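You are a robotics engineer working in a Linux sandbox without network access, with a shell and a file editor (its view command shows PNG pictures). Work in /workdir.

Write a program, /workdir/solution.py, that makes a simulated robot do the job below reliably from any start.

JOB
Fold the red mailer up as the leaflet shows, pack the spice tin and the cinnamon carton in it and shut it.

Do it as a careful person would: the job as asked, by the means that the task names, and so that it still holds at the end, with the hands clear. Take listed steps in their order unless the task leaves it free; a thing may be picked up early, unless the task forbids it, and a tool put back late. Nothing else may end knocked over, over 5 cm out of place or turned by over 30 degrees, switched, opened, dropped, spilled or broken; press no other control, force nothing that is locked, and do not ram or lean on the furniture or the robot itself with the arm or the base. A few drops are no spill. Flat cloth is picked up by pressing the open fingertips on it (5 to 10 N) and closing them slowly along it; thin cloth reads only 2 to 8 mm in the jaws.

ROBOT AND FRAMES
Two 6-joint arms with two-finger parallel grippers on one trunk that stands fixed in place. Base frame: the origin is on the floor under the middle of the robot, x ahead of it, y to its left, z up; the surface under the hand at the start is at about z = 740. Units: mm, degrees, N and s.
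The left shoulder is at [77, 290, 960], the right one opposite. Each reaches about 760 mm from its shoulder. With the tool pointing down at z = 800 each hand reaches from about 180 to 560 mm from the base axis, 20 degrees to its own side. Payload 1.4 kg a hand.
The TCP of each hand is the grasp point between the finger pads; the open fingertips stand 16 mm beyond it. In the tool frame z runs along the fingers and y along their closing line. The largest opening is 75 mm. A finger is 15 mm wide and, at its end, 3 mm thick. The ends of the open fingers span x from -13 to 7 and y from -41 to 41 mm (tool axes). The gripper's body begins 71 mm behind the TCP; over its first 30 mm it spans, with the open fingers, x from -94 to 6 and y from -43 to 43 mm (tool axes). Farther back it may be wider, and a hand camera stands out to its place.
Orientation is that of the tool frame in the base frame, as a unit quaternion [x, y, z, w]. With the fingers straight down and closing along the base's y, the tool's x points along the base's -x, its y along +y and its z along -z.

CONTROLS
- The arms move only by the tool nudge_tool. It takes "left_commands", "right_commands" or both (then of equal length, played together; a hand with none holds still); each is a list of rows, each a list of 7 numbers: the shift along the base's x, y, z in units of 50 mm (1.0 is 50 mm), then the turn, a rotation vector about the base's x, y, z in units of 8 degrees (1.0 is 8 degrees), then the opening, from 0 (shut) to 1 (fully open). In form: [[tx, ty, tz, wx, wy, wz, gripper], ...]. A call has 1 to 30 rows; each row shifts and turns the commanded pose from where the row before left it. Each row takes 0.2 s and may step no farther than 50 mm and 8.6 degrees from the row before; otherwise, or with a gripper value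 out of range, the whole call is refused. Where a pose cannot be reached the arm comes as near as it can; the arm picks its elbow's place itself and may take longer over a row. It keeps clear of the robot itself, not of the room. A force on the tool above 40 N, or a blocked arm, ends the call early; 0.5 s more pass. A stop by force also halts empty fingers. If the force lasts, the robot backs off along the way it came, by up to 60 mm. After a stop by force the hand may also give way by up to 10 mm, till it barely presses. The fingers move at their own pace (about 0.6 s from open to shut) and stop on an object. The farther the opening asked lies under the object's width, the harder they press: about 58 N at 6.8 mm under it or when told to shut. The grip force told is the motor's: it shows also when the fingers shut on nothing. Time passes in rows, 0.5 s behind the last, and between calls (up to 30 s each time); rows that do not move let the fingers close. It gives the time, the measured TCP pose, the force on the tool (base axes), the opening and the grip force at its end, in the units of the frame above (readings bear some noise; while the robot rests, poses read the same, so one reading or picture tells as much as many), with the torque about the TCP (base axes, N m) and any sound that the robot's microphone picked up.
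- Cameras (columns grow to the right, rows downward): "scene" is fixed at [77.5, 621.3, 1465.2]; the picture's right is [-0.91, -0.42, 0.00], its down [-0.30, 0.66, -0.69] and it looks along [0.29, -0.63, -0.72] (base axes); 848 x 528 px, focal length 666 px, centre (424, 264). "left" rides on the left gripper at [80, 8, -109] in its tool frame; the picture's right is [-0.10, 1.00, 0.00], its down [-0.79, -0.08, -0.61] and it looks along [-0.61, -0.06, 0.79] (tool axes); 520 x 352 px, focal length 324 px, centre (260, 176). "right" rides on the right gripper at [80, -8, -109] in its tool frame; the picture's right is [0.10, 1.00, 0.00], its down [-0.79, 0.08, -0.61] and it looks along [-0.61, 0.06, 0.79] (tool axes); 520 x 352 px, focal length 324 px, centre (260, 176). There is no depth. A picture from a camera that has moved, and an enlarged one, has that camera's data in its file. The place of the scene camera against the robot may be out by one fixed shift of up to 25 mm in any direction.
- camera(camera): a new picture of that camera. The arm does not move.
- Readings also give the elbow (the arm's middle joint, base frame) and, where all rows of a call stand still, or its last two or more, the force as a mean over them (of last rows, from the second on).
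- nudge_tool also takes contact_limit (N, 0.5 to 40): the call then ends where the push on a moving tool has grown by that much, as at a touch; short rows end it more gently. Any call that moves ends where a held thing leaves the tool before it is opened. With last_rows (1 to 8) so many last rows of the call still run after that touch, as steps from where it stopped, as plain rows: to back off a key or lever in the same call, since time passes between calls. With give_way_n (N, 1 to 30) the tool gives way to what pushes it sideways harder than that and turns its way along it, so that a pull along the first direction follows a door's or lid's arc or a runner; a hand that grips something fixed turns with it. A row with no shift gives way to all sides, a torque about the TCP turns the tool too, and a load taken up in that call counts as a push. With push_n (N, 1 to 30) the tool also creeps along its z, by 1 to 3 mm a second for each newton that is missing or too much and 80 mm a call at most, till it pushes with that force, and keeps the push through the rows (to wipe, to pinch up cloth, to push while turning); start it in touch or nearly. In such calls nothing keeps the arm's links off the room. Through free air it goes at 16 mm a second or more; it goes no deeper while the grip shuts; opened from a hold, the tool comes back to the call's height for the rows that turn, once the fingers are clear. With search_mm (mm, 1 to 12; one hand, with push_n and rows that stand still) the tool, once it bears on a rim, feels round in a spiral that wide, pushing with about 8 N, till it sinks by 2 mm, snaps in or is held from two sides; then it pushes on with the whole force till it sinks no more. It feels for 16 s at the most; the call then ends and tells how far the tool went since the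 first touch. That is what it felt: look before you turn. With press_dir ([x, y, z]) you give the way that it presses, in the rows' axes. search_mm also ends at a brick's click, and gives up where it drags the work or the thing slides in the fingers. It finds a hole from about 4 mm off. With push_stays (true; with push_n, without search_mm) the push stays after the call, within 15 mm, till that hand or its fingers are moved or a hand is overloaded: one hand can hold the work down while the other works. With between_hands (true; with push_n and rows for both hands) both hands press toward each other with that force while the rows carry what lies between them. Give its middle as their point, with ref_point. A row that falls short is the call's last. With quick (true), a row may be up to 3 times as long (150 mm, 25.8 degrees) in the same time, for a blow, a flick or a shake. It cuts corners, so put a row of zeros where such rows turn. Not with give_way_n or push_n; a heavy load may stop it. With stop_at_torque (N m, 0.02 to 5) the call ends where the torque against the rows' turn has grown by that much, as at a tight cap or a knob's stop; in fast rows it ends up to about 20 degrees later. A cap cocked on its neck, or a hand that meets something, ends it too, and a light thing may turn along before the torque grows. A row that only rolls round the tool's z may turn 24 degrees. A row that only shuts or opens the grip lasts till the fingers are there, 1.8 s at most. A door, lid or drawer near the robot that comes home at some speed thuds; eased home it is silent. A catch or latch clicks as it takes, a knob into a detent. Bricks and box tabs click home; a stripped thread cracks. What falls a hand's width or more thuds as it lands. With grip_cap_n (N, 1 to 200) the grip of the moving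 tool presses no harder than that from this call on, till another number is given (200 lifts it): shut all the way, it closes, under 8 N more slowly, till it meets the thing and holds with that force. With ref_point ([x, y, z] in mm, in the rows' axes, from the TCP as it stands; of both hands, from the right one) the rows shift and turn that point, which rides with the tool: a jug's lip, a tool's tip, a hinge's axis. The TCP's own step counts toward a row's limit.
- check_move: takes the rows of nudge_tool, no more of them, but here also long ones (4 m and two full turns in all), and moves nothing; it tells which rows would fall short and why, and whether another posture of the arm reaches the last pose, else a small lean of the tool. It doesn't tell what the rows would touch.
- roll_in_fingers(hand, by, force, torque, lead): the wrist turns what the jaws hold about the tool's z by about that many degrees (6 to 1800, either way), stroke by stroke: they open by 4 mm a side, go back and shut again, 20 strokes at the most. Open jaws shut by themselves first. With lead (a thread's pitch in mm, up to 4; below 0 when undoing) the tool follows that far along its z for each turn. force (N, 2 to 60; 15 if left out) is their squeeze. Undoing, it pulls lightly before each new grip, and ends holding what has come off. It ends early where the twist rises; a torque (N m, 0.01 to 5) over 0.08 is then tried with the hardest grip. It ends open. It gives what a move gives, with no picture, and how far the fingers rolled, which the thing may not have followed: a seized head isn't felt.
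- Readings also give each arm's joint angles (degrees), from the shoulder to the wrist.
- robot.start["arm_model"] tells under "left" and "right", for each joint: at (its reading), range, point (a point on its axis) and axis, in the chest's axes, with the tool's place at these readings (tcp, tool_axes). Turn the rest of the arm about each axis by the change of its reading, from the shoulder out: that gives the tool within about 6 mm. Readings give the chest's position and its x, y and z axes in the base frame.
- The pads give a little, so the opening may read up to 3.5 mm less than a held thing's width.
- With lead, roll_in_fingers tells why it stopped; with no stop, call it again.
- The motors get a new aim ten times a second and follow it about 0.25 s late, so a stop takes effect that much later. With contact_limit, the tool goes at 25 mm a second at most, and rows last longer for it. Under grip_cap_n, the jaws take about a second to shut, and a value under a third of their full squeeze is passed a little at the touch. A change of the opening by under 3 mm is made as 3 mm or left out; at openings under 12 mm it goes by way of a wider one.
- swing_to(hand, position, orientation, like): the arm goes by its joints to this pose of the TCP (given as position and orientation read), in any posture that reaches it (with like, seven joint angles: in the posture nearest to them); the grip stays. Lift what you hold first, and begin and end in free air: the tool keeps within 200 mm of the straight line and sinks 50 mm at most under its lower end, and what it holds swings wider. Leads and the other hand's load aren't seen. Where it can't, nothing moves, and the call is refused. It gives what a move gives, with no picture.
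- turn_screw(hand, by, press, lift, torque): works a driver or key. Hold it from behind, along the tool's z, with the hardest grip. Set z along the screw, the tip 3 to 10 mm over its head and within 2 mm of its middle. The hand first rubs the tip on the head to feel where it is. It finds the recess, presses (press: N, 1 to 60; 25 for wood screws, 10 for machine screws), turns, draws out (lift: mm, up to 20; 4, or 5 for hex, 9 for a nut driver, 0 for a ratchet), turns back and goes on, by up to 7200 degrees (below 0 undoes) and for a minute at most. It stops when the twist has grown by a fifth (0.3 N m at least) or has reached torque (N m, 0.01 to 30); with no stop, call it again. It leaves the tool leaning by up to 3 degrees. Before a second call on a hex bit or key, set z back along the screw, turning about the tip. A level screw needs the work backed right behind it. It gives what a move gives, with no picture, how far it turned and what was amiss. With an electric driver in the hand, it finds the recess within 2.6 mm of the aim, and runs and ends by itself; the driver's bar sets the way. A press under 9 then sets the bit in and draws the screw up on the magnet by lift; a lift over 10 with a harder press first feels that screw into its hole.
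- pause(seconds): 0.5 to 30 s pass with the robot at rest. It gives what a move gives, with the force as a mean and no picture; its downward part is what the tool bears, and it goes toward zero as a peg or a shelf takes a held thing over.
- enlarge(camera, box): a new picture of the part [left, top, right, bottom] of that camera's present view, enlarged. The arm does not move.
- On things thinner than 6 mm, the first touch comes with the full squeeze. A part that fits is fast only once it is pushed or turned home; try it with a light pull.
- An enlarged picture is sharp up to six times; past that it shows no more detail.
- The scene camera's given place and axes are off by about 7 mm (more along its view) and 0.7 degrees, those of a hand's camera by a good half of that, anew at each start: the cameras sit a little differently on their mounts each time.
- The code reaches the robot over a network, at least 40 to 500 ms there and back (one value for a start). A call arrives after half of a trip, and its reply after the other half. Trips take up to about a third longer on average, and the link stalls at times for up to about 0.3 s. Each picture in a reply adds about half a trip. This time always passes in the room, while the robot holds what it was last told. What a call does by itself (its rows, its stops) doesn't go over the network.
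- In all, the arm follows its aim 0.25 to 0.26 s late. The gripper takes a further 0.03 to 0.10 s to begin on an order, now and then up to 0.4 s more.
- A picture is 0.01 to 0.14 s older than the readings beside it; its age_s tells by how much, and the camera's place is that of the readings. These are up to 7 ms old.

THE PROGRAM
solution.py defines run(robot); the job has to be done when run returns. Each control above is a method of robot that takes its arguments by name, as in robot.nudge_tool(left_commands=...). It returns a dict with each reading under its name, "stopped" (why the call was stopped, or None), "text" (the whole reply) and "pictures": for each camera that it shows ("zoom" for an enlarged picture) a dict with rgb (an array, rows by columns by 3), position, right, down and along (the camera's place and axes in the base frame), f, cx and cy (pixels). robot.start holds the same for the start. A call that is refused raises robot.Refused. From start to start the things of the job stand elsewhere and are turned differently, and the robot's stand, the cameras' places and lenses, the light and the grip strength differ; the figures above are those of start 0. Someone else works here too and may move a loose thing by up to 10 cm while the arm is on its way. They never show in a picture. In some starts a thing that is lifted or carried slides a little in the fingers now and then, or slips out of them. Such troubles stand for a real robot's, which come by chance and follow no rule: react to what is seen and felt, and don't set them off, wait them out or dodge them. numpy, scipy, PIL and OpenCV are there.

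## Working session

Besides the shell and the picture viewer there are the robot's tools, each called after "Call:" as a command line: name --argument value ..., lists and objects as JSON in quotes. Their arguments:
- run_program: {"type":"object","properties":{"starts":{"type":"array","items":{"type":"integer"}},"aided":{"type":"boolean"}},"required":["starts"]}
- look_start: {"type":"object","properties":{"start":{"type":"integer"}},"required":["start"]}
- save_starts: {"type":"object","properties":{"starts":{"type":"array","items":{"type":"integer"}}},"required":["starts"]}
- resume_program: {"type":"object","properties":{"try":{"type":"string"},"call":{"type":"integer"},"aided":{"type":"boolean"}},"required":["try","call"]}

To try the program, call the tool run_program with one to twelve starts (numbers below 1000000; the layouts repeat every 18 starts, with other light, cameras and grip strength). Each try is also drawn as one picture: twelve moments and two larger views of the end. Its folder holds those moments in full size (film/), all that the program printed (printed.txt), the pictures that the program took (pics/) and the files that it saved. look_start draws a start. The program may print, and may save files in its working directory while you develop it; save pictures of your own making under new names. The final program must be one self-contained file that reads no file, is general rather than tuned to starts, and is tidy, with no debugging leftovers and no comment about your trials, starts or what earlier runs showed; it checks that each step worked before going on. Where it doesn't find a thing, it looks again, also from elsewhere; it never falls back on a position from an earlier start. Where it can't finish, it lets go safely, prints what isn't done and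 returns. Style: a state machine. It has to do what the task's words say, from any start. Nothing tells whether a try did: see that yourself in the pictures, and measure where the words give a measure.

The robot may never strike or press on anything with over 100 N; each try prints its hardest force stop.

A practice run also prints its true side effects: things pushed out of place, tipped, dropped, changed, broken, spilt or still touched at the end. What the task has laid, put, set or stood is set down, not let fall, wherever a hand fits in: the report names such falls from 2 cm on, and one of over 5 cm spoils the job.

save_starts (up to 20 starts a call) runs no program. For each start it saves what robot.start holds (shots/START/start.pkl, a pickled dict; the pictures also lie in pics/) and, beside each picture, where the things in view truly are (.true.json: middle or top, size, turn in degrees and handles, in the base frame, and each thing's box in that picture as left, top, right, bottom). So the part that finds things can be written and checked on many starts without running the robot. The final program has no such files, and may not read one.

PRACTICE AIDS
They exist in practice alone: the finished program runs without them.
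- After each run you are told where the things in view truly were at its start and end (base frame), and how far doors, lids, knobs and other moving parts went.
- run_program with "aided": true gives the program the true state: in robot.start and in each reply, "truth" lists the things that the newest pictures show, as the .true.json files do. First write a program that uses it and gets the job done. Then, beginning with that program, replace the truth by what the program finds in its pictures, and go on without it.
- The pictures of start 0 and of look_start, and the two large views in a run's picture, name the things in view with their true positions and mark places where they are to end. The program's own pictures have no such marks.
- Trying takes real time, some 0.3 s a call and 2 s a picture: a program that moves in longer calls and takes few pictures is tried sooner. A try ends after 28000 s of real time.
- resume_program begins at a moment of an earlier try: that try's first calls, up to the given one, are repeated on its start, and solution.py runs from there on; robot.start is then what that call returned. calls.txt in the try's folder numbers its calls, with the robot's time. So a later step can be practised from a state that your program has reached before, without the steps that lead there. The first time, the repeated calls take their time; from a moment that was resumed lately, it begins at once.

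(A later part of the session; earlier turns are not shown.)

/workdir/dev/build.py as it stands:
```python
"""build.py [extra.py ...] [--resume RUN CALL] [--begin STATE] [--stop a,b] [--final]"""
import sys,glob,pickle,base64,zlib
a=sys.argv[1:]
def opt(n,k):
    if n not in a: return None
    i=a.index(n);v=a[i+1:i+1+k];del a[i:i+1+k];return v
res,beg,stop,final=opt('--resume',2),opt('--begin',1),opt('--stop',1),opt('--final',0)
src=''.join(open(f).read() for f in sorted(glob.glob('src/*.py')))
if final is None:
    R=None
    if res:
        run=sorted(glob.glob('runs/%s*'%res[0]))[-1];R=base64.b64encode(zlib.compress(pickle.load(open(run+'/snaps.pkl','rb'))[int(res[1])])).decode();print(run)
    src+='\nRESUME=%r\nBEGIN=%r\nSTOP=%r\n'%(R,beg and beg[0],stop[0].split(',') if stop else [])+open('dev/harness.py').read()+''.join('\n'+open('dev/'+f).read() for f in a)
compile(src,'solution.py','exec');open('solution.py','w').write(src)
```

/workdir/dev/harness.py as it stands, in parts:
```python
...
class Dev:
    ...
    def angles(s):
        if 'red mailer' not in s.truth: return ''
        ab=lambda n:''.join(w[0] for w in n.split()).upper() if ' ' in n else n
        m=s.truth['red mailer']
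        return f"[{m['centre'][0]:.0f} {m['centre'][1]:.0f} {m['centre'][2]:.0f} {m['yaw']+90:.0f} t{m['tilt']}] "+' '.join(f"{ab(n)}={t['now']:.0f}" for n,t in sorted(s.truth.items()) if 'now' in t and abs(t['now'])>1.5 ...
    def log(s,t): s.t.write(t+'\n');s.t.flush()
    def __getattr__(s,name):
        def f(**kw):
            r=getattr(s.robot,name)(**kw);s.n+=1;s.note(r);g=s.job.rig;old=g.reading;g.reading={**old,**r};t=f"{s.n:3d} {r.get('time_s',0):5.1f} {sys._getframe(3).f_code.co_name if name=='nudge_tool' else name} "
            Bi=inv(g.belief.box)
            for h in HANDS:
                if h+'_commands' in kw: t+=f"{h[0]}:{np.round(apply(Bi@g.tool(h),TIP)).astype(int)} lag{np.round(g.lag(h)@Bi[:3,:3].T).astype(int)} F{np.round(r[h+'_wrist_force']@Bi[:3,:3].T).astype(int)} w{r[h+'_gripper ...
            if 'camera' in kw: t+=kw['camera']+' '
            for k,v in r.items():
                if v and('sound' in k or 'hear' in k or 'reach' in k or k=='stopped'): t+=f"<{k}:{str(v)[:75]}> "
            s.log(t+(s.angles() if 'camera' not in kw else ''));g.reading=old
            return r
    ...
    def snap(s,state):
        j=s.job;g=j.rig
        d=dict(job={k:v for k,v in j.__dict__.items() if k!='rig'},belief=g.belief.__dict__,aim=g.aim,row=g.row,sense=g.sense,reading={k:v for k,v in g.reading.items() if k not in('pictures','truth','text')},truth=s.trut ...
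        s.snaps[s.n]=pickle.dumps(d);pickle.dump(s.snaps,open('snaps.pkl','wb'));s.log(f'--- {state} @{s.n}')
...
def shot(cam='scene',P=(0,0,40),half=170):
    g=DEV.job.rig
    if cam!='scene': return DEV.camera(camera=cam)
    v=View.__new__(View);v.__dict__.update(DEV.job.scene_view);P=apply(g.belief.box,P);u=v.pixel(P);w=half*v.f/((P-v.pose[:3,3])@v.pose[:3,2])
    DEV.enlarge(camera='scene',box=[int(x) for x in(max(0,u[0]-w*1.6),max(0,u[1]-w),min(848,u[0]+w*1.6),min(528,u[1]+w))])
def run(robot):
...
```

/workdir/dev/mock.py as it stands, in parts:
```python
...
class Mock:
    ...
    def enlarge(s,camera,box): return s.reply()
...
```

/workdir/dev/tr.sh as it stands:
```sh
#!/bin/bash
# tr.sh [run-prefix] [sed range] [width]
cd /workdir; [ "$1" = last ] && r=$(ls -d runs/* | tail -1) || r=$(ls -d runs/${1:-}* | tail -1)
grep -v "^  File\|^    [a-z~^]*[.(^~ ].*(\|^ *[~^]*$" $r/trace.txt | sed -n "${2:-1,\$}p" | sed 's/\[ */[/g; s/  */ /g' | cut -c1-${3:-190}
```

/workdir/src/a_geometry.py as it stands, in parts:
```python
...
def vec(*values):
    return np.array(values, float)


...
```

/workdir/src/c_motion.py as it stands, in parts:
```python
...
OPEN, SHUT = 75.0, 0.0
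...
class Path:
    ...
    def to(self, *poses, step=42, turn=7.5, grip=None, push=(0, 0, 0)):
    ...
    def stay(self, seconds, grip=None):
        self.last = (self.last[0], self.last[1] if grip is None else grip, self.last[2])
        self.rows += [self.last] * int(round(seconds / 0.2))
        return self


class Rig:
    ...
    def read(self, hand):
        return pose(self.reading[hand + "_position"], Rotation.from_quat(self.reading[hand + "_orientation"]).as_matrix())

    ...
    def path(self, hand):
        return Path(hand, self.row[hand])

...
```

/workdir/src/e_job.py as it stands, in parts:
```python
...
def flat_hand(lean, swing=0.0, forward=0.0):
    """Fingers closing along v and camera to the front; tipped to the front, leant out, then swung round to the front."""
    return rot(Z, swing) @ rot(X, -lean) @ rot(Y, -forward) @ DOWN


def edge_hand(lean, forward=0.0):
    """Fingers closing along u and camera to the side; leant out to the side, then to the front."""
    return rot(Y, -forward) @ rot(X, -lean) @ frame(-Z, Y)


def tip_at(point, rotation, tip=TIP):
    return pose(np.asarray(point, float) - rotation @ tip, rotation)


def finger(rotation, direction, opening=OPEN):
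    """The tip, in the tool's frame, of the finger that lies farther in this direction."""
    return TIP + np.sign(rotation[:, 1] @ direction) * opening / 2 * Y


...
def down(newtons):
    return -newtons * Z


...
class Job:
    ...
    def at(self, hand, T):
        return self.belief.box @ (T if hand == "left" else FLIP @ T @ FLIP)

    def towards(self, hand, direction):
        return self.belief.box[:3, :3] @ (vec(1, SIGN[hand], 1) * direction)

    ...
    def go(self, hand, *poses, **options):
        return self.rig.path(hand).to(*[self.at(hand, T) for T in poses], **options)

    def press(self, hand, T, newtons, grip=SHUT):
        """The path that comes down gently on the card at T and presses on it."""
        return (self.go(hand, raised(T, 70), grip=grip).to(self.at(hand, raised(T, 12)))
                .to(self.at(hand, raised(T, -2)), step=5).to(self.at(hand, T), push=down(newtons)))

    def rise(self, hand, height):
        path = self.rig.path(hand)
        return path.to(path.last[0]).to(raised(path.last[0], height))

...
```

```bash
cd /workdir && dev/tr.sh last '1,$' 220 | grep -v "camera\|pause" | sed 's/LLW=20 //; s/RLW=-7//'
```

```text
--- right_ears @58
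 59 142.0 fold_ears r:[-34 -67 29] lag[5 -1 1] F[3 -1 -2] w0 [403 1 742 0 t0] BW=75 FW=89 RFE=148 
 61 148.5 fold_ears r:[-8 -183 55] lag[-2 -2 0] F[-1 1 -3] w0 [403 1 742 -1 t0] BW=75 FW=89 RFE=86 
 62 152.6 fold_ears r:[50 -67 36] lag[-7 -1 -6] F[-1 -2 0] w0 [403 1 741 -1 t0] BW=61 FW=89 RBE=142 RFE=86 
 64 159.1 fold_ears r:[10 -185 54] lag[0 0 1] F[0 1 -3] w0 [403 1 742 -1 t0] BW=61 FW=89 RBE=83 RFE=86 
 65 163.1 fold_ears r:[-40 -175 162] lag[0 0 3] F[5 2 1] w75 [403 1 742 -1 t0] BW=61 FW=89 RBE=83 RFE=86 
 fit 0.46/61 [394.3 -9.1 1.5] f=100 b=72 lw=22 rfe=76 rbe=46
--- left_ears @66
 67 168.8 hold_front r:[-55 -60 25] lag[-3 2 1] F[0 -1 21] w2 [404 2 742 0 t0] BW=61 FW=90 RBE=82 RFE=86 
 68 171.8 release_front l:[-58 65 104] lag[-4 0 2] F[-2 1 -1] w40 [404 2 741 0 t0] BW=61 FW=90 RBE=82 RFE=86 
 69 178.0 fold_ears l:[-32 68 29] lag[3 0 1] F[2 2 0] w0 [403 2 741 1 t0] BW=61 FW=90 LFE=160 RBE=82 RFE=86 
 71 184.5 fold_ears l:[-6 184 52] lag[-4 1 3] F[0 -2 -2] w0 [403 2 741 1 t0] BW=61 FW=90 LFE=93 RBE=82 RFE=86 
 72 188.7 fold_ears l:[55 68 38] lag[-11 0 -8] F[-1 1 2] w0 [403 1 741 0 t0] BW=58 FW=90 LFE=93 RBE=82 RFE=86 
 74 195.3 fold_ears l:[12 186 57] lag[-2 -1 -2] F[0 1 -2] w0 [403 1 741 0 t0] BW=58 FW=90 LFE=93 RBE=82 RFE=86 
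 75 199.4 fold_ears l:[-39 176 165] lag[-1 -1 0] F[4 -3 0] w74 [403 1 741 0 t0] BW=58 FW=90 LFE=93 RBE=82 RFE=86 
 fit 0.77/77 [400.6 -4.4 0.3] f=100 b=72 lfe=76 lw=22 rfe=76 rbe=47
--- left_wall @76
 77 204.3 roll_wall l:[-22 245 13] lag[0 -1 -1] F[-2 -1 2] w0 r:[-59 -71 31] lag[-4 2 0] F[3 0 2] w2 [401 1 757 2 t9] BW=59 FW=90 LFE=93 RBE=82 RFE=86  ROW=9
 78 205.9 roll_wall l:[-23 206 10] lag[1 -3 2] F[1 3 1] w0 [401 1 757 2 t9] BW=59 FW=90 LFE=93 RBE=82 RFE=86  ROW=9
 79 208.3 roll_wall r:[-60 -68 25] lag[-3 4 1] F[1 -1 19] w2 [401 1 741 2 t0] BW=59 FW=91 LBE=-5 LFE=93 LIW=8 LOW=12 LWT=8 RBE=82 RFE=86 
 80 210.6 roll_wall l:[-22 171 76] lag[0 2 -2] F[3 3 -2] w0 [402 1 741 1 t0] BW=59 FW=91 LBE=-6 LFE=93 LIW=7 LOW=42 LWT=8 RBE=82 RFE=86 
 81 212.8 roll_wall l:[-24 110 85] lag[2 3 -2] F[5 1 -3] w58 [402 1 741 1 t0] BW=59 FW=91 LBE=-3 LFE=93 LIW=6 LOW=90 LWT=7 RBE=82 RFE=86 
 82 214.7 roll_wall l:[-25 83 71] lag[3 1 3] F[1 3 5] w58 [402 1 741 1 t0] BW=59 FW=91 LBE=-3 LFE=93 LIW=13 LOW=90 LWT=36 RBE=82 RFE=86 
 83 217.0 roll_wall l:[-26 81 45] lag[4 -5 11] F[-2 1 1] w52 [402 1 741 1 t0] BW=56 FW=91 LBE=-2 LFE=93 LIW=10 LOW=90 LWT=94 RBE=82 RFE=86 
 84 218.7 roll_wall l:[-26 81 38] lag[4 -2 3] F[-3 2 4] w43 [402 1 741 1 t0] BW=56 FW=91 LBE=-2 LFE=93 LIW=25 LOW=90 LWT=100 RBE=82 RFE=86 
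 85 220.8 roll_wall l:[-25 86 32] lag[3 0 -1] F[-2 2 3] w28 [402 1 741 1 t0] BW=56 FW=91 LBE=-2 LFE=93 LIW=52 LOW=90 LWT=99 RBE=82 RFE=86 
Traceback (most recent call last):
AttributeError: Can't get local object 'run.<locals>.traced'
--- end @85
```

```bash
cd /workdir && sed -i "s/job={k:v for k,v in j.__dict__.items() if k!='rig'}/job={k:v for k,v in j.__dict__.items() if k not in('rig','step')}/" dev/harness.py && cat > dev/x4.py <<'E'
def exp(self):
    rig=self.rig;hand='left';u=-22
    def jaws(v, z, lean, opening):
        rotation = flat_hand(lean, 0, np.interp(lean, (0, 50), (20, 10)))
        return self.at(hand, tip_at((u, v, z), rotation, finger(rotation, -Y, opening)))
    shot(P=(0,80,40),half=80);shot(hand)
    rig.run(rig.path(hand).to(jaws(72,20,3,28),step=4,turn=3).stay(.4))
    rig.run(rig.path(hand).to(jaws(80,18,0,20),step=4,turn=3,grip=20).stay(.6))
    rig.run(rig.path(hand).to(jaws(86,18,0,14),step=4,turn=3,grip=14).stay(.6))
    shot(P=(0,80,40),half=80);shot(hand)
    rig.run(rig.path(hand).to(jaws(91,18,0,9),step=4,turn=3,grip=0).stay(1.0))
    for dz,lean in((0,-8),(0,8),(0,0)):
        rig.run(rig.path(hand).to(jaws(91,18+dz,lean,9),step=4,turn=3).stay(.4))
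    shot(P=(0,80,40),half=80);shot(hand)
    rig.run(rig.path(hand).stay(.6,grip=40))
Job.exp=exp
E
python3 dev/build.py x4.py --resume 028_start0 85 --begin exp
```

```text
runs/028_start0
```

Call:
resume_program --try "028_start0" --call 85 --aided true

```text
start 0: the program ran to its end; ended at 238 s after 14 calls; force stops 0; side effects: parcel front is still touched; picture: runs/029_start0/film.png
truly, at the start (base frame, mm): red mailer middle [329.0, -13.0, 741.0], turned -80.0 degrees; spice tin middle [394.0, 370.0, 750.0], turned -121.0 degrees; red mailer inside top [333.0, -12.0, 743.0], turned -80.0 degrees; cinnamon carton middle [460.0, -387.0, 750.0], turned -71.0 degrees; red mailer left outer wall middle [307.0, 116.0, 741.0], turned to -0.0 degrees (shut 90.0, open 0.0); red mailer left wall top middle [301.0, 152.0, 741.0], turned to 0.0 degrees (shut 90.0, open 0.0); red mailer left inner wall middle [295.0, 186.0, 741.0], turned to 0.0 degrees (shut 90.0, open 0.0); red mailer left back ear middle [398.0, 122.0, 741.0], turned to 0.0 degrees (shut 90.0, open 0.0); red mailer left front ear middle [220.0, 92.0, 741.0], turned to -0.0 degrees (shut 90.0, open 0.0); red mailer right outer wall middle [351.0, -142.0, 741.0], turned to -0.0 degrees (shut 90.0, open 0.0); red mailer right front ear middle [260.0, -148.0, 741.0], turned to -0.0 degrees (shut 90.0, open 0.0); red mailer right wall top middle [357.0, -177.0, 741.0], turned to 0.0 degrees (shut 90.0, open 0.0); red mailer right inner wall middle [363.0, -212.0, 741.0], turned to 0.0 degrees (shut 90.0, open 0.0); red mailer front wall middle [239.0, -28.0, 741.0], turned to 0.0 degrees (shut 90.0, open 0.0); red mailer back wall middle [420.0, 2.0, 741.0], turned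 to -0.0 degrees (shut 90.0, open 0.0); red mailer right back ear middle [438.0, -117.0, 741.0], turned to 0.0 degrees (shut 90.0, open 0.0)
truly, at the end (base frame, mm): red mailer middle [404.0, 0.0, 741.0], turned -89.0 degrees; spice tin middle [394.0, 370.0, 750.0], turned -121.0 degrees; red mailer left front ear middle [371.0, 95.0, 772.0], turned to 89.6 degrees (shut 90.0, open 0.0); red mailer left inner wall middle [403.0, 92.0, 777.0], turned to 109.5 degrees (shut 90.0, open 0.0); red mailer left outer wall middle [403.0, 99.0, 774.0], turned to 89.9 degrees (shut 90.0, open 0.0); red mailer right front ear middle [372.0, -97.0, 772.0], turned to 85.8 degrees (shut 90.0, open 0.0); red mailer left wall top middle [403.0, 95.0, 808.0], turned to 69.4 degrees (shut 90.0, open 0.0); red mailer front wall middle [345.0, 0.0, 774.0], turned to 90.8 degrees (shut 90.0, open 0.0); red mailer right outer wall middle [405.0, -131.0, 742.0], turned to 0.8 degrees (shut 90.0, open 0.0); red mailer left back ear middle [480.0, 122.0, 767.0], turned to -2.3 degrees (shut 90.0, open 0.0); red mailer right back ear middle [459.0, -97.0, 782.0], turned to 82.3 degrees (shut 90.0, open 0.0); red mailer back wall middle [481.0, 1.0, 769.0], turned to 56.2 degrees (shut 90.0, open 0.0); red mailer right inner wall middle [406.0, -202.0, 743.0], turned to 0.6 degrees (shut 90.0, open 0.0); red mailer left lid wing middle [523.0, 111.0, 849.0], turned to 20.4 degrees (shut 90.0, open 0.0); red mailer lid middle [531.0, 2.0, 843.0], turned to 0.2 degrees (shut 90.0, open 0.0); red mailer right lid wing middle [534.0, -109.0, 842.0], turned to -6.8 degrees (shut 90.0, open 0.0)
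truly, parts that move: red mailer left outer wall turns from 90 (shut) to 0 (open) degrees: -0 at the start, -0 to 90.5 on the way, 89.9 at the end; red mailer left wall top turns from 90 (shut) to 0 (open) degrees: 0 at the start, 0 to 99.6 on the way, 69.4 at the end; red mailer left inner wall turns from 90 (shut) to 0 (open) degrees: 0 at the start, -0.1 to 115.9 on the way, 109.5 at the end; red mailer left back ear turns from 90 (shut) to 0 (open) degrees: 0 at the start, -6.4 to 0 on the way, -2.3 at the end; red mailer left front ear turns from 90 (shut) to 0 (open) degrees: -0 at the start, -0 to 160.1 on the way, 89.6 at the end; red mailer right outer wall turns from 90 (shut) to 0 (open) degrees: -0 at the start, -0 to 9.1 on the way, 0.8 at the end; red mailer right front ear turns from 90 (shut) to 0 (open) degrees: -0 at the start, -0 to 148.7 on the way, 85.8 at the end; red mailer right wall top turns from 90 (shut) to 0 (open) degrees: 0 at the start, -0.5 to 0 on the way, -0.4 at the end
```

```bash
cd /workdir && dev/tr.sh last '1,$' 220 | grep -v "camera\|pause\|enlarge" | sed 's/LLW=20 //; s/RLW=-7//'; python3 dev/mont.py last '*' ':' 2 600 1.3
```

```text
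--- exp @85
 88 223.3 exp l:[-21 85 24] lag[-1 1 -4] F[-3 3 3] w28 [402 1 741 1 t0] BW=56 FW=91 LBE=-2 LFE=93 LIW=57 LOW=90 LWT=99 RBE=82 RFE=86 
 89 225.1 exp l:[-21 88 24] lag[-1 2 -6] F[-3 6 4] w23 [402 1 741 1 t0] BW=56 FW=91 LBE=-2 LFE=92 LIW=64 LOW=89 LWT=97 RBE=82 RFE=86 
 90 227.1 exp l:[-21 89 24] lag[-1 4 -6] F[0 4 5] w20 [402 1 741 1 t0] BW=56 FW=91 LBE=-2 LFE=92 LIW=79 LOW=90 LWT=86 RBE=82 RFE=86 
 93 229.8 exp l:[-21 95 24] lag[-1 0 -6] F[2 -1 5] w8 [402 1 742 1 t0] BW=56 FW=91 LBE=-2 LFE=90 LIW=112 LOW=90 LWT=68 RBE=82 RFE=86 
 94 231.5 exp l:[-18 94 27] lag[-4 2 -8] F[-5 10 5] w10 [404 0 743 0 t1] BW=56 FW=91 LBE=-2 LFE=90 LIW=107 LOW=90 LWT=74 RBE=82 RFE=86 
 95 233.9 exp l:[-18 96 25] lag[-4 0 -7] F[2 -9 6] w10 [404 0 742 0 t1] BW=56 FW=91 LBE=-2 LFE=90 LIW=116 LOW=90 LWT=64 RBE=82 RFE=86 
 96 235.6 exp l:[-18 95 24] lag[-4 1 -6] F[-2 4 4] w8 [404 0 742 1 t0] BW=56 FW=91 LBE=-2 LFE=90 LIW=111 LOW=90 LWT=69 RBE=82 RFE=86 
 99 237.9 exp l:[-19 94 21] lag[-3 2 -3] F[0 0 1] w40 [404 0 741 1 t0] BW=56 FW=91 LBE=-2 LFE=90 LIW=110 LOW=90 LWT=69 RBE=82 RFE=86 
--- end @99
runs/029_start0 6
```

View /workdir/pics/m.png

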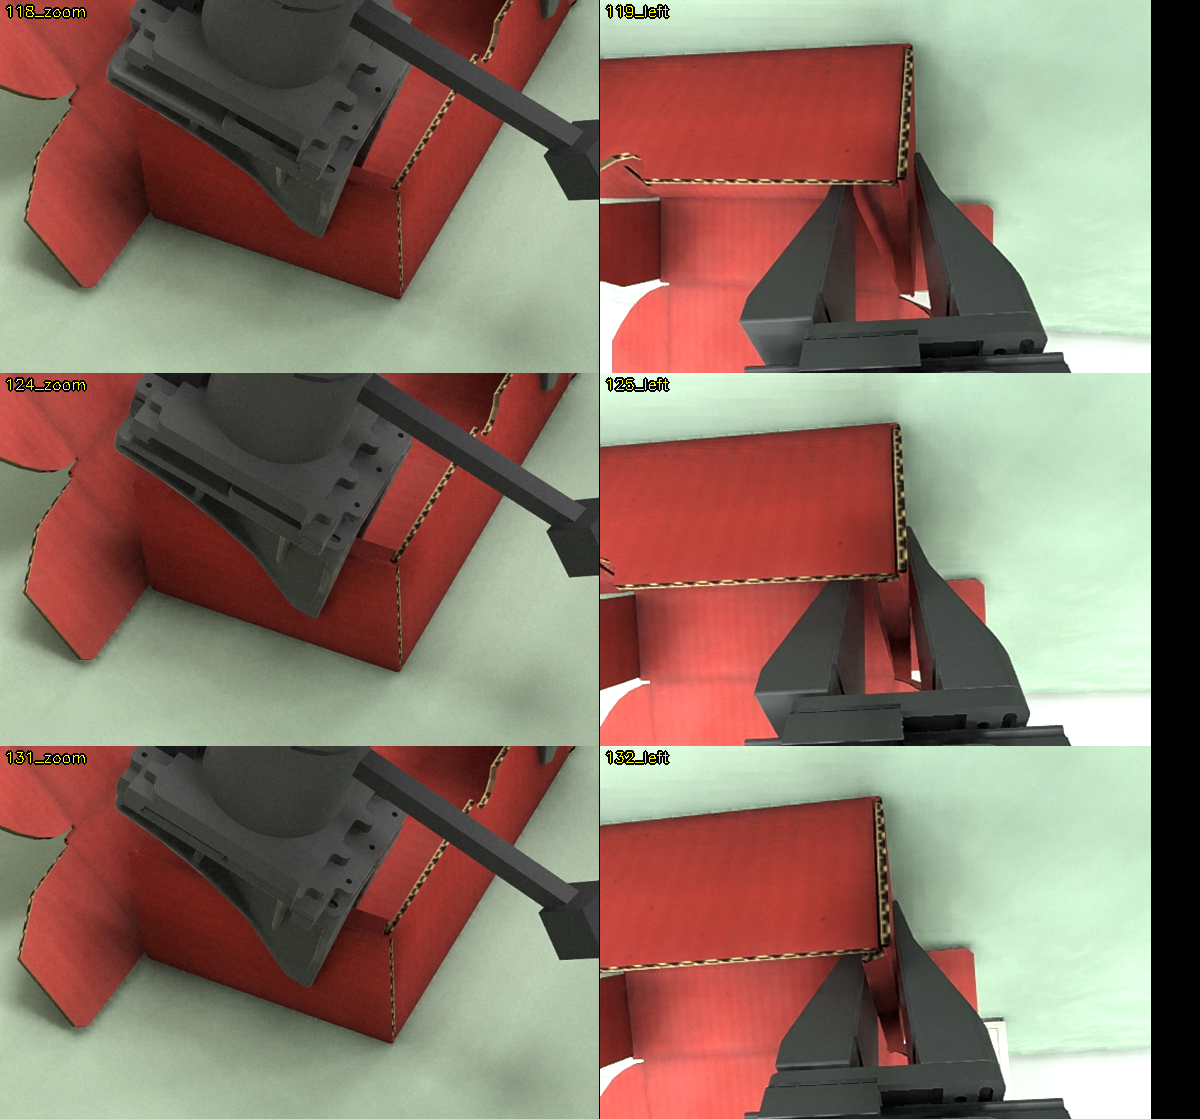

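```bash
cd /workdir && tail -12 runs/029_start0/calls.txt | cut -c1-300; grep -il "click\|sound\|thud" runs/*/*.txt | head; python3 - <<'E'
import pickle
s=pickle.load(open('/workdir/runs/029_start0/snaps.pkl','rb'))
import numpy as np
d=pickle.loads(s[99]);print(d['reading'].keys())
for k,v in d['truth'].items():
    if 'left' in k and('inner' in k or 'top' in k or 'outer' in k): print(v)
print(d['truth'].keys())
E
```

```text
88 223.3 s nudge_tool
89 225.1 s nudge_tool
90 227.1 s nudge_tool
91 227.3 s enlarge
92 227.7 s camera
93 229.8 s nudge_tool
94 231.5 s nudge_tool
95 233.9 s nudge_tool
96 235.6 s nudge_tool
97 235.8 s enlarge
98 236.2 s camera
99 237.9 s nudge_tool
runs/028_start0/printed.txt
runs/028_start0/trace.txt
dict_keys(['stopped', 'time_s', 'left_position', 'left_orientation', 'left_wrist_force', 'left_ft_torque', 'left_gripper_width', 'left_finger_force', 'left_joint angles', 'left_elbow', 'right_position', 'right_orientation', 'right_wrist_force', 'right_ft_torque', 'right_gripper_width', 'right_finger_force', 'right_joint angles', 'right_elbow', 'chest position', 'chest axes', 'arm_model', "left joints allow a turn about the tool's z of", "right joints allow a turn about the tool's z of", 'taken', 'left_mean force', 'right_mean force'])
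{'name': 'red mailer left outer wall', 'centre': [403.0, 99.0, 774.0], 'moves': 'turns', 'axis': [1.0, 0.01, 0.0], 'pivot': [403.0, 99.0, 742.0], 'now': 89.9, 'shut_open': [90.0, 0.0]}
{'name': 'red mailer left wall top', 'centre': [403.0, 95.0, 808.0], 'moves': 'turns', 'axis': [1.0, 0.01, 0.0], 'pivot': [403.0, 99.0, 807.0], 'now': 69.4, 'shut_open': [90.0, 0.0]}
{'name': 'red mailer left inner wall', 'centre': [403.0, 92.0, 777.0], 'handles': [[403.0, 91.0, 753.0]], 'moves': 'turns', 'axis': [1.0, 0.01, 0.0], 'pivot': [403.0, 92.0, 809.0], 'now': 109.5, 'shut_open': [90.0, 0.0]}
dict_keys(['red mailer', 'spice tin', 'inside', 'cinnamon carton', 'left outer wall', 'left wall top', 'left inner wall', 'left back ear', 'left front ear', 'right outer wall', 'right front ear', 'right wall top', 'right inner wall', 'front wall', 'back wall', 'right back ear', 'left lid wing', 'lid', 'tuck flap', 'right lid wing'])
```

```bash
cd /workdir && python3 - <<'E'
s=open('dev/harness.py').read()
s=s.replace("if v and('sound' in k or 'hear' in k or 'reach' in k or k=='stopped')","if (v is not None) and not(k.startswith(('left_','right_','chest','left joints','right joints')) or k in('time_s','text','pictures','truth','arm_model','taken'))")
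s=s.replace("""            s.log(t+(s.angles()""","""            for w in('click','thud','crack','sound','hear'):
                if w in r.get('text','') and w not in t: i=r['text'].index(w);t+=f"<TEXT {r['text'][max(0,i-30):i+40]!r}> "
            s.log(t+(s.angles()""")
open('dev/harness.py','w').write(s)
E
cat > dev/x4.py <<'E'
def exp(self):
    rig=self.rig;hand='left'
    rig.run(self.rise(hand,90))
    rig.run(self.go(hand,tip_at((-10,30,90),edge_hand(-15,10)),grip=OPEN));shot(hand)
    T=tip_at((0,95,68),edge_hand(10,10))
    rig.run(self.press(hand,T,8))
    for n in(14,20,26,32):
        rig.run(self.go(hand,T,push=down(n)).stay(.4))
    rig.run(self.rise(hand,50))
    rig.run(self.go(hand,tip_at((-10,30,90),edge_hand(-15,10)),grip=OPEN));shot(hand);shot(P=(0,80,40),half=80)
Job.exp=exp
E
sed -i 's/tip_at((-10,30,90),edge_hand(-15,10))/tip_at((-10,90,100),edge_hand(-10,10))/g' dev/x4.py; python3 dev/build.py x4.py --resume 029_start0 99 --begin exp
```

```text
runs/029_start0
```

Call:
resume_program --try "029_start0" --call 99 --aided true

```text
start 0: the program ran to its end; ended at 257 s after 12 calls; force stops 0; side effects: parcel front is still touched; picture: runs/030_start0/film.png
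truly, at the start (base frame, mm): red mailer middle [329.0, -13.0, 741.0], turned -80.0 degrees; spice tin middle [394.0, 370.0, 750.0], turned -121.0 degrees; red mailer inside top [333.0, -12.0, 743.0], turned -80.0 degrees; cinnamon carton middle [460.0, -387.0, 750.0], turned -71.0 degrees; red mailer left outer wall middle [307.0, 116.0, 741.0], turned to -0.0 degrees (shut 90.0, open 0.0); red mailer left wall top middle [301.0, 152.0, 741.0], turned to 0.0 degrees (shut 90.0, open 0.0); red mailer left inner wall middle [295.0, 186.0, 741.0], turned to 0.0 degrees (shut 90.0, open 0.0); red mailer left back ear middle [398.0, 122.0, 741.0], turned to 0.0 degrees (shut 90.0, open 0.0); red mailer left front ear middle [220.0, 92.0, 741.0], turned to -0.0 degrees (shut 90.0, open 0.0); red mailer right outer wall middle [351.0, -142.0, 741.0], turned to -0.0 degrees (shut 90.0, open 0.0); red mailer right front ear middle [260.0, -148.0, 741.0], turned to -0.0 degrees (shut 90.0, open 0.0); red mailer right wall top middle [357.0, -177.0, 741.0], turned to 0.0 degrees (shut 90.0, open 0.0); red mailer right inner wall middle [363.0, -212.0, 741.0], turned to 0.0 degrees (shut 90.0, open 0.0); red mailer front wall middle [239.0, -28.0, 741.0], turned to 0.0 degrees (shut 90.0, open 0.0); red mailer back wall middle [420.0, 2.0, 741.0], turned to -0.0 degrees (shut 90.0, open 0.0); red mailer right back ear middle [438.0, -117.0, 741.0], turned to 0.0 degrees (shut 90.0, open 0.0)
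truly, at the end (base frame, mm): red mailer middle [404.0, 1.0, 742.0], turned -89.0 degrees; spice tin middle [394.0, 370.0, 750.0], turned -121.0 degrees; red mailer inside top [408.0, 1.0, 743.0], turned -89.0 degrees; red mailer right front ear middle [373.0, -97.0, 772.0], turned to 85.8 degrees (shut 90.0, open 0.0); red mailer left wall top middle [403.0, 96.0, 808.0], turned to 69.6 degrees (shut 90.0, open 0.0); red mailer front wall middle [345.0, 0.0, 774.0], turned to 90.8 degrees (shut 90.0, open 0.0); red mailer left inner wall middle [403.0, 92.0, 777.0], turned to 108.8 degrees (shut 90.0, open 0.0); red mailer left outer wall middle [403.0, 99.0, 774.0], turned to 89.8 degrees (shut 90.0, open 0.0); red mailer right outer wall middle [405.0, -130.0, 742.0], turned to 0.8 degrees (shut 90.0, open 0.0); red mailer right back ear middle [460.0, -97.0, 782.0], turned to 82.3 degrees (shut 90.0, open 0.0); red mailer right wall top middle [406.0, -166.0, 742.0], turned to -0.4 degrees (shut 90.0, open 0.0); red mailer left back ear middle [480.0, 123.0, 767.0], turned to -2.2 degrees (shut 90.0, open 0.0); red mailer left lid wing middle [523.0, 111.0, 849.0], turned to 20.4 degrees (shut 90.0, open 0.0); red mailer right inner wall middle [406.0, -202.0, 743.0], turned to 0.6 degrees (shut 90.0, open 0.0); red mailer back wall middle [481.0, 1.0, 769.0], turned to 56.2 degrees (shut 90.0, open 0.0); red mailer lid middle [531.0, 2.0, 844.0], turned to 0.1 degrees (shut 90.0, open 0.0)
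truly, parts that move: red mailer left outer wall turns from 90 (shut) to 0 (open) degrees: -0 at the start, -0 to 90.5 on the way, 89.8 at the end; red mailer left wall top turns from 90 (shut) to 0 (open) degrees: 0 at the start, 0 to 99.3 on the way, 69.6 at the end; red mailer left inner wall turns from 90 (shut) to 0 (open) degrees: 0 at the start, 0 to 115.9 on the way, 108.8 at the end; red mailer left back ear turns from 90 (shut) to 0 (open) degrees: 0 at the start, -2.4 to 0 on the way, -2.2 at the end; red mailer left front ear turns from 90 (shut) to 0 (open) degrees: -0 at the start, -0 to 93 on the way, 89.6 at the end; red mailer right outer wall turns from 90 (shut) to 0 (open) degrees: -0 at the start, -0 to 1.1 on the way, 0.8 at the end; red mailer right front ear turns from 90 (shut) to 0 (open) degrees: -0 at the start, -0 to 85.8 on the way, 85.8 at the end; red mailer right wall top turns from 90 (shut) to 0 (open) degrees: 0 at the start, -0.4 to 0 on the way, -0.4 at the end
```

```bash
cd /workdir && dev/tr.sh last '1,$' 220 | grep -v "camera\|pause\|enlarge" | sed 's/LLW=20 //; s/RLW=-7//'; python3 dev/mont.py last '*' ':' 3 520 1.3
```

```text
--- exp @99
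100 239.4 exp l:[-20 95 109] lag[-2 0 -1] F[-1 0 -3] w40 [404 0 741 1 t0] BW=56 FW=91 LBE=-2 LFE=90 LIW=109 LOW=90 LWT=69 RBE=82 RFE=86 
101 242.8 exp l:[-6 92 102] lag[-4 -2 -2] F[-4 7 1] w75 <the left forearm leant on something, up to 7 N:> [404 0 741 1 t0] BW=56 FW=91 LBE=-2 LFE=90 LIW=109 LOW=90 LWT=69 RBE=82 RFE=86 
103 246.0 exp l:[0 95 70] lag[0 0 -2] F[-4 2 9] w0 [404 0 741 1 t0] BW=56 FW=91 LBE=-2 LFE=90 LIW=109 LOW=90 LWT=70 RBE=82 RFE=86 
104 247.6 exp l:[-1 95 69] lag[1 0 -1] F[1 0 16] w0 [404 1 741 1 t0] BW=56 FW=91 LBE=-2 LFE=90 LIW=109 LOW=90 LWT=70 RBE=82 RFE=86 
105 249.1 exp l:[-1 95 68] lag[1 0 0] F[-2 1 20] w0 [404 1 741 1 t0] BW=56 FW=91 LBE=-2 LFE=90 LIW=109 LOW=90 LWT=70 RBE=82 RFE=86 
106 250.7 exp l:[-4 97 64] lag[4 -2 4] F[-2 0 25] w0 [404 1 741 1 t0] BW=56 FW=91 LBE=-2 LFE=90 LIW=109 LOW=90 LWT=70 RBE=82 RFE=86 
107 252.2 exp l:[-5 97 62] lag[5 -2 6] F[-2 -1 32] w0 [404 1 741 1 t0] BW=56 FW=91 LBE=-2 LFE=90 LIW=108 LOW=90 LWT=70 RBE=82 RFE=86 
108 255.1 exp l:[2 95 117] lag[-2 0 1] F[3 -3 -1] w0 [404 1 741 1 t0] BW=56 FW=91 LBE=-2 LFE=90 LIW=109 LOW=90 LWT=70 RBE=82 RFE=86 
109 256.4 exp l:[-6 91 104] lag[-4 -1 -4] F[-4 8 0] w75 [404 1 742 1 t0] BW=56 FW=91 LBE=-2 LFE=90 LIW=109 LOW=90 LWT=70 RBE=82 RFE=86 
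--- end @111
runs/030_start0 3
```

View /workdir/pics/m.png

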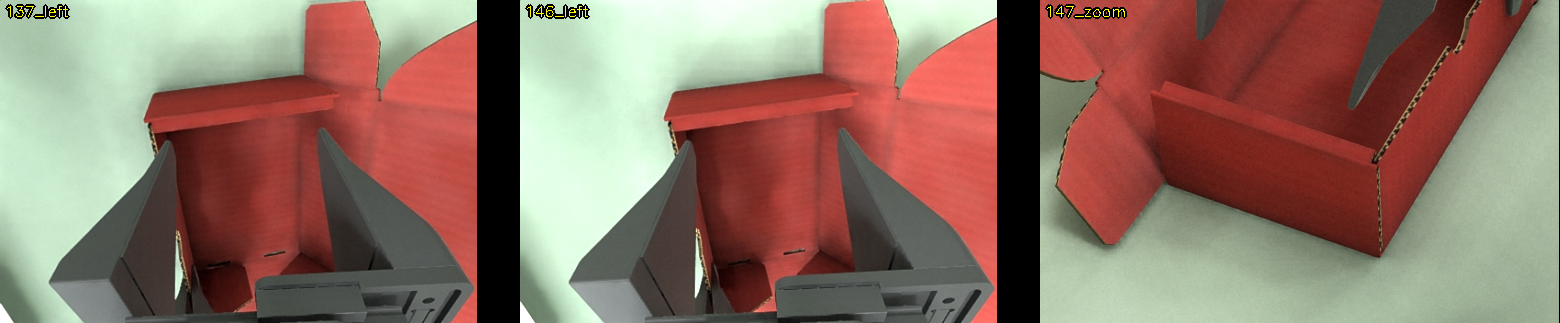

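```bash
cd /workdir && cat > dev/x4.py <<'E'
def exp(self):
    rig=self.rig;hand='left';u=-22
    def jaws(v, z, lean, opening):
        rotation = flat_hand(lean, 0, np.interp(lean, (0, 50), (20, 10)))
        return self.at(hand, tip_at((u, v, z), rotation, finger(rotation, -Y, opening)))
    rig.run(rig.path(hand).to(jaws(72,22,3,28),step=4,turn=3).stay(.4))
    rig.run(rig.path(hand).to(jaws(80,22,0,20),step=4,turn=3,grip=20).stay(.4))
    rig.run(rig.path(hand).to(jaws(86,22,0,14),step=4,turn=3,grip=14).stay(.4))
    rig.run(rig.path(hand).to(jaws(91,22,0,9),step=4,turn=3,grip=0).stay(1.0))
    DEV.log(rig.reading['text'].replace('\n',' | '))
    rig.run(rig.path(hand).stay(.6,grip=30))
    rig.run(rig.path(hand).to(jaws(80,45,0,40),step=10,grip=40).stay(.4))
    for n in(4,10):
        rig.run(rig.path(hand).to(jaws(90,45,0,40),step=4,push=self.towards(hand,vec(0,n,0))).stay(.4))
        rig.run(rig.path(hand).to(jaws(90,25,0,40),step=4,push=self.towards(hand,vec(0,n,-n))).stay(.4))
        rig.run(rig.path(hand).to(jaws(80,45,0,40),step=10).stay(.4))
    rig.run(self.rise(hand,90))
    T=tip_at((0,92,69),edge_hand(0,5))
    rig.run(self.press(hand,T,8))
    for n in(16,24,32):
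        rig.run(self.go(hand,T,push=down(n)).stay(.4))
    rig.run(self.rise(hand,50))
    DEV.enlarge(camera='scene',box=[330,170,450,250])
Job.exp=exp
E
python3 dev/build.py x4.py --resume 028_start0 85 --begin exp
```

```text
runs/028_start0
```

Call:
resume_program --try "028_start0" --call 85 --aided true

```text
start 0: the program ran to its end; ended at 257 s after 19 calls; force stops 0; side effects: parcel front is still touched; picture: runs/031_start0/film.png
truly, at the start (base frame, mm): red mailer middle [329.0, -13.0, 741.0], turned -80.0 degrees; spice tin middle [394.0, 370.0, 750.0], turned -121.0 degrees; red mailer inside top [333.0, -12.0, 743.0], turned -80.0 degrees; cinnamon carton middle [460.0, -387.0, 750.0], turned -71.0 degrees; red mailer left outer wall middle [307.0, 116.0, 741.0], turned to -0.0 degrees (shut 90.0, open 0.0); red mailer left wall top middle [301.0, 152.0, 741.0], turned to 0.0 degrees (shut 90.0, open 0.0); red mailer left inner wall middle [295.0, 186.0, 741.0], turned to 0.0 degrees (shut 90.0, open 0.0); red mailer left back ear middle [398.0, 122.0, 741.0], turned to 0.0 degrees (shut 90.0, open 0.0); red mailer left front ear middle [220.0, 92.0, 741.0], turned to -0.0 degrees (shut 90.0, open 0.0); red mailer right outer wall middle [351.0, -142.0, 741.0], turned to -0.0 degrees (shut 90.0, open 0.0); red mailer right front ear middle [260.0, -148.0, 741.0], turned to -0.0 degrees (shut 90.0, open 0.0); red mailer right wall top middle [357.0, -177.0, 741.0], turned to 0.0 degrees (shut 90.0, open 0.0); red mailer right inner wall middle [363.0, -212.0, 741.0], turned to 0.0 degrees (shut 90.0, open 0.0); red mailer front wall middle [239.0, -28.0, 741.0], turned to 0.0 degrees (shut 90.0, open 0.0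); red mailer back wall middle [420.0, 2.0, 741.0], turned to -0.0 degrees (shut 90.0, open 0.0); red mailer right back ear middle [438.0, -117.0, 741.0], turned to 0.0 degrees (shut 90.0, open 0.0)
truly, at the end (base frame, mm): red mailer middle [401.0, 3.0, 741.0], turned -88.0 degrees; spice tin middle [394.0, 370.0, 750.0], turned -121.0 degrees; red mailer right front ear middle [372.0, -95.0, 772.0], turned to 85.8 degrees (shut 90.0, open 0.0); red mailer left inner wall middle [397.0, 103.0, 811.0], turned to 53.8 degrees (shut 90.0, open 0.0); red mailer front wall middle [342.0, 1.0, 774.0], turned to 91.0 degrees (shut 90.0, open 0.0); red mailer left wall top middle [396.0, 135.0, 800.0], turned to 53.0 degrees (shut 90.0, open 0.0); red mailer right outer wall middle [406.0, -128.0, 742.0], turned to 0.7 degrees (shut 90.0, open 0.0); red mailer left front ear middle [365.0, 95.0, 772.0], turned to 93.3 degrees (shut 90.0, open 0.0); red mailer left outer wall middle [397.0, 119.0, 769.0], turned to 57.3 degrees (shut 90.0, open 0.0); red mailer right back ear middle [459.0, -93.0, 782.0], turned to 82.3 degrees (shut 90.0, open 0.0); red mailer right wall top middle [407.0, -163.0, 742.0], turned to -0.4 degrees (shut 90.0, open 0.0); red mailer left lid wing middle [517.0, 117.0, 849.0], turned to 20.4 degrees (shut 90.0, open 0.0); red mailer left back ear middle [474.0, 127.0, 766.0], turned to -3.9 degrees (shut 90.0, open 0.0); red mailer right inner wall middle [408.0, -199.0, 743.0], turned to 0.6 degrees (shut 90.0, open 0.0); red mailer lid middle [527.0, 8.0, 844.0], turned to 0.2 degrees (shut 90.0, open 0.0); red mailer back wall middle [478.0, 6.0, 769.0], turned to 56.4 degrees (shut 90.0, open 0.0)
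truly, parts that move: red mailer left outer wall turns from 90 (shut) to 0 (open) degrees: -0 at the start, -0 to 90.4 on the way, 57.3 at the end; red mailer left wall top turns from 90 (shut) to 0 (open) degrees: 0 at the start, 0 to 99.2 on the way, 53 at the end; red mailer left inner wall turns from 90 (shut) to 0 (open) degrees: 0 at the start, 0 to 93.3 on the way, 53.8 at the end; red mailer left back ear turns from 90 (shut) to 0 (open) degrees: 0 at the start, -4 to 0 on the way, -3.9 at the end; red mailer left front ear turns from 90 (shut) to 0 (open) degrees: -0 at the start, -0 to 98.1 on the way, 93.3 at the end; red mailer right outer wall turns from 90 (shut) to 0 (open) degrees: -0 at the start, -0 to 0.7 on the way, 0.7 at the end; red mailer right front ear turns from 90 (shut) to 0 (open) degrees: -0 at the start, -0 to 85.8 on the way, 85.8 at the end; red mailer right wall top turns from 90 (shut) to 0 (open) degrees: 0 at the start, -0.4 to 0 on the way, -0.4 at the end
```

```bash
cd /workdir && dev/tr.sh last '1,$' 1200 | grep -v "camera\|pause\|enlarge" | sed 's/LLW=20 //; s/RLW=-7//; s/BW=56 FW=91 LBE=-2//; s/RBE=82 RFE=86//'
```

```text
--- exp @85
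 86 222.5 exp l:[-22 86 26] lag[0 0 -5] F[-3 2 3] w28 [402 1 741 1 t0]  LFE=93 LIW=56 LOW=90 LWT=99  
 87 224.1 exp l:[-22 88 26] lag[0 2 -4] F[-2 5 4] w23 [402 1 741 1 t0]  LFE=92 LIW=63 LOW=90 LWT=98  
 88 225.4 exp l:[-22 90 26] lag[0 3 -4] F[1 2 5] w20 [402 1 741 1 t0]  LFE=92 LIW=78 LOW=90 LWT=86  
 89 227.4 exp l:[-22 91 26] lag[0 5 -4] F[2 1 3] w17 [402 1 741 1 t0]  LFE=92 LIW=88 LOW=90 LWT=80  
time_s: 227.4 | left_position: [379.1, 89.7, 781.0] | left_orientation: [0.004, 0.985, 0.0, 0.173] | left_wrist_force: [1.7, 0.7, 2.7] | left_mean force: [0.99, 0.74, 2.7] | left_ft_torque: [-0.78, 0.18, 0.02] | left_gripper_width: 17.4 | left_finger_force: 39.1 | left_joint angles: [34.7, 31.0, 0.0, 113.0, 19.3, 101.1, 32.6] | left_elbow: [188.2, 211.0, 1186.0] | right_position: [340.8, -71.8, 779.4] | right_orientation: [-0.672, 0.691, 0.207, 0.169] | right_wrist_force: [0.4, -2.5, 19.8] | right_mean force: [0.04, -1.94, 18.69] | right_ft_torque: [0.01, -0.11, 0.03] | right_gripper_width: 2.0 | right_finger_force: 57.4 | right_joint angles: [32.0, 27.8, 0.0, 120.8, 16.1, 62.7, -52.7] | right_elbow: [181.2, -224.2, 1194.0] | left joints allow a turn about the tool's z of: [160.0, -80.0] | chest position: [-0.3, 0.0, 960.0] | chest axes: [[1.0, 0.0, 0.0003], [0.0, 1.0, -0.0001], [-0.0003, 0.0001, 1.0]]
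 90 228.9 exp l:[-20 91 25] lag[-2 5 -3] F[1 -1 0] w30 [402 1 741 1 t0]  LFE=90 LIW=78 LOW=89 LWT=83  
 91 230.7 exp l:[-19 93 46] lag[-3 7 -1] F[1 -2 -1] w40 [402 1 741 1 t0]  LFE=89 LIW=64 LOW=87 LWT=76  
 92 232.4 exp l:[-19 104 45] lag[-3 6 0] F[2 -5 -1] w41 [402 1 741 1 t0]  LFE=90 LIW=86 LOW=88 LWT=71  
 93 234.8 exp l:[-18 105 26] lag[-4 5 -1] F[0 -3 5] w41 [402 1 741 1 t0]  LFE=90 LIW=86 LOW=89 LWT=82  
 94 236.5 exp l:[-20 93 46] lag[-2 7 -1] F[0 0 -2] w40 [402 1 741 1 t0]  LFE=89 LIW=64 LOW=87 LWT=75  
 95 238.2 exp l:[-21 113 42] lag[-1 -3 3] F[1 -10 -1] w41 [402 2 741 1 t0]  LFE=90 LIW=93 LOW=89 LWT=77  
 96 240.6 exp l:[-20 109 19] lag[-2 1 6] F[0 -6 8] w41 [402 2 741 1 t0]  LFE=90 LIW=93 LOW=89 LWT=77  
 97 242.5 exp l:[-21 94 45] lag[-1 6 0] F[1 -1 -2] w40 [401 3 741 2 t0]  LFE=89 LIW=69 LOW=87 LWT=72  
 98 244.1 exp l:[-19 96 133] lag[-3 4 2] F[0 1 -2] w40 [401 3 741 2 t0] BW=56 FW=91 LBE=-4 LFE=89 LIW=54 LOW=58 LWT=57  
 99 248.9 exp l:[0 89 70] lag[0 3 -1] F[-2 3 8] w0 [401 3 741 2 t0] BW=56 FW=91 LBE=-4 LFE=89 LIW=60 LOW=56 LWT=58  
100 250.4 exp l:[0 90 68] lag[0 2 1] F[0 0 16] w0 [401 3 741 2 t0] BW=56 FW=91 LBE=-4 LFE=90 LIW=68 LOW=57 LWT=50  
101 251.9 exp l:[-1 89 67] lag[1 3 2] F[-1 0 23] w0 [401 3 741 2 t0] BW=56 FW=91 LBE=-4 LFE=94 LIW=74 LOW=58 LWT=44  
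102 253.5 exp l:[-4 91 61] lag[4 1 8] F[1 -2 27] w0 [401 3 741 2 t0] BW=56 FW=91 LBE=-4 LFE=98 LIW=77 LOW=59 LWT=41  
103 256.5 exp l:[0 90 121] lag[0 2 -2] F[-3 3 -2] w0 [401 3 741 2 t0] BW=56 FW=91 LBE=-4 LFE=93 LIW=54 LOW=58 LWT=53  
--- end @104
```

```bash
cd /workdir && cat > dev/x4.py <<'E'
def exp(self):
    rig=self.rig;hand='left';u=-22
    def jaws(v, z, lean, opening):
        rotation = flat_hand(lean, 0, np.interp(lean, (0, 50), (20, 10)))
        return self.at(hand, tip_at((u, v, z), rotation, finger(rotation, -Y, opening)))
    rig.run(rig.path(hand).to(jaws(92,12,0,9),step=4))
    for cap in(5,9,14,20,30,200,5):
        rig.run(rig.path(hand).stay(1.6,grip=0),grip_cap_n=cap);DEV.log(str(rig.reading['left_finger_force']))
    rig.run(rig.path(hand).stay(.6,grip=30),grip_cap_n=200)
    rig.run(self.rise(hand,95))
    T=tip_at((0,92,69),edge_hand(0,5))
    rig.run(self.press(hand,T,8))
    for n in(16,24,32):
        rig.run(self.go(hand,T,push=down(n)).stay(.4))
    rig.run(self.rise(hand,50))
Job.exp=exp
E
sed -i "s/{t\['now'\]:.0f}/{t['now']:.0f}/" dev/harness.py; python3 dev/build.py x4.py --resume 029_start0 99 --begin exp
```

```text
runs/029_start0
```

Call:
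resume_program --try "029_start0" --call 99 --aided true

```text
start 0: the program ran to its end; ended at 273 s after 15 calls; force stops 0; side effects: parcel front is still touched; picture: runs/032_start0/film.png
truly, at the start (base frame, mm): red mailer middle [329.0, -13.0, 741.0], turned -80.0 degrees; spice tin middle [394.0, 370.0, 750.0], turned -121.0 degrees; red mailer inside top [333.0, -12.0, 743.0], turned -80.0 degrees; cinnamon carton middle [460.0, -387.0, 750.0], turned -71.0 degrees; red mailer left outer wall middle [307.0, 116.0, 741.0], turned to -0.0 degrees (shut 90.0, open 0.0); red mailer left wall top middle [301.0, 152.0, 741.0], turned to 0.0 degrees (shut 90.0, open 0.0); red mailer left inner wall middle [295.0, 186.0, 741.0], turned to 0.0 degrees (shut 90.0, open 0.0); red mailer left back ear middle [398.0, 122.0, 741.0], turned to 0.0 degrees (shut 90.0, open 0.0); red mailer left front ear middle [220.0, 92.0, 741.0], turned to -0.0 degrees (shut 90.0, open 0.0); red mailer right outer wall middle [351.0, -142.0, 741.0], turned to -0.0 degrees (shut 90.0, open 0.0); red mailer right front ear middle [260.0, -148.0, 741.0], turned to -0.0 degrees (shut 90.0, open 0.0); red mailer right wall top middle [357.0, -177.0, 741.0], turned to 0.0 degrees (shut 90.0, open 0.0); red mailer right inner wall middle [363.0, -212.0, 741.0], turned to 0.0 degrees (shut 90.0, open 0.0); red mailer front wall middle [239.0, -28.0, 741.0], turned to 0.0 degrees (shut 90.0, open 0.0); red mailer back wall middle [420.0, 2.0, 741.0], turned to -0.0 degrees (shut 90.0, open 0.0); red mailer right back ear middle [438.0, -117.0, 741.0], turned to 0.0 degrees (shut 90.0, open 0.0)
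truly, at the end (base frame, mm): red mailer middle [404.0, 1.0, 741.0], turned -89.0 degrees; spice tin middle [394.0, 370.0, 750.0], turned -121.0 degrees; red mailer inside top [408.0, 1.0, 743.0], turned -89.0 degrees; red mailer right front ear middle [373.0, -96.0, 772.0], turned to 85.8 degrees (shut 90.0, open 0.0); red mailer left wall top middle [403.0, 96.0, 808.0], turned to 69.8 degrees (shut 90.0, open 0.0); red mailer front wall middle [345.0, 0.0, 774.0], turned to 90.8 degrees (shut 90.0, open 0.0); red mailer right outer wall middle [405.0, -130.0, 742.0], turned to 0.7 degrees (shut 90.0, open 0.0); red mailer left inner wall middle [403.0, 91.0, 777.0], turned to 107.2 degrees (shut 90.0, open 0.0); red mailer left outer wall middle [403.0, 99.0, 774.0], turned to 89.7 degrees (shut 90.0, open 0.0); red mailer left front ear middle [371.0, 95.0, 772.0], turned to 89.5 degrees (shut 90.0, open 0.0); red mailer right back ear middle [460.0, -97.0, 782.0], turned to 82.3 degrees (shut 90.0, open 0.0); red mailer right wall top middle [406.0, -166.0, 742.0], turned to -0.4 degrees (shut 90.0, open 0.0); red mailer left lid wing middle [523.0, 112.0, 849.0], turned to 20.4 degrees (shut 90.0, open 0.0); red mailer left back ear middle [480.0, 123.0, 767.0], turned to -2.2 degrees (shut 90.0, open 0.0); red mailer right inner wall middle [406.0, -201.0, 743.0], turned to 0.5 degrees (shut 90.0, open 0.0); red mailer back wall middle [481.0, 2.0, 769.0], turned to 56.2 degrees (shut 90.0, open 0.0)
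truly, parts that move: red mailer left outer wall turns from 90 (shut) to 0 (open) degrees: -0 at the start, -0 to 90 on the way, 89.7 at the end; red mailer left wall top turns from 90 (shut) to 0 (open) degrees: 0 at the start, 0 to 70.7 on the way, 69.8 at the end; red mailer left inner wall turns from 90 (shut) to 0 (open) degrees: 0 at the start, 0 to 110 on the way, 107.2 at the end; red mailer left back ear turns from 90 (shut) to 0 (open) degrees: 0 at the start, -2.3 to 0 on the way, -2.2 at the end; red mailer left front ear turns from 90 (shut) to 0 (open) degrees: -0 at the start, -0 to 89.6 on the way, 89.5 at the end; red mailer right outer wall turns from 90 (shut) to 0 (open) degrees: -0 at the start, -0 to 0.8 on the way, 0.7 at the end; red mailer right front ear turns from 90 (shut) to 0 (open) degrees: -0 at the start, -0 to 85.8 on the way, 85.8 at the end; red mailer right wall top turns from 90 (shut) to 0 (open) degrees: 0 at the start, -0.4 to 0 on the way, -0.4 at the end
```

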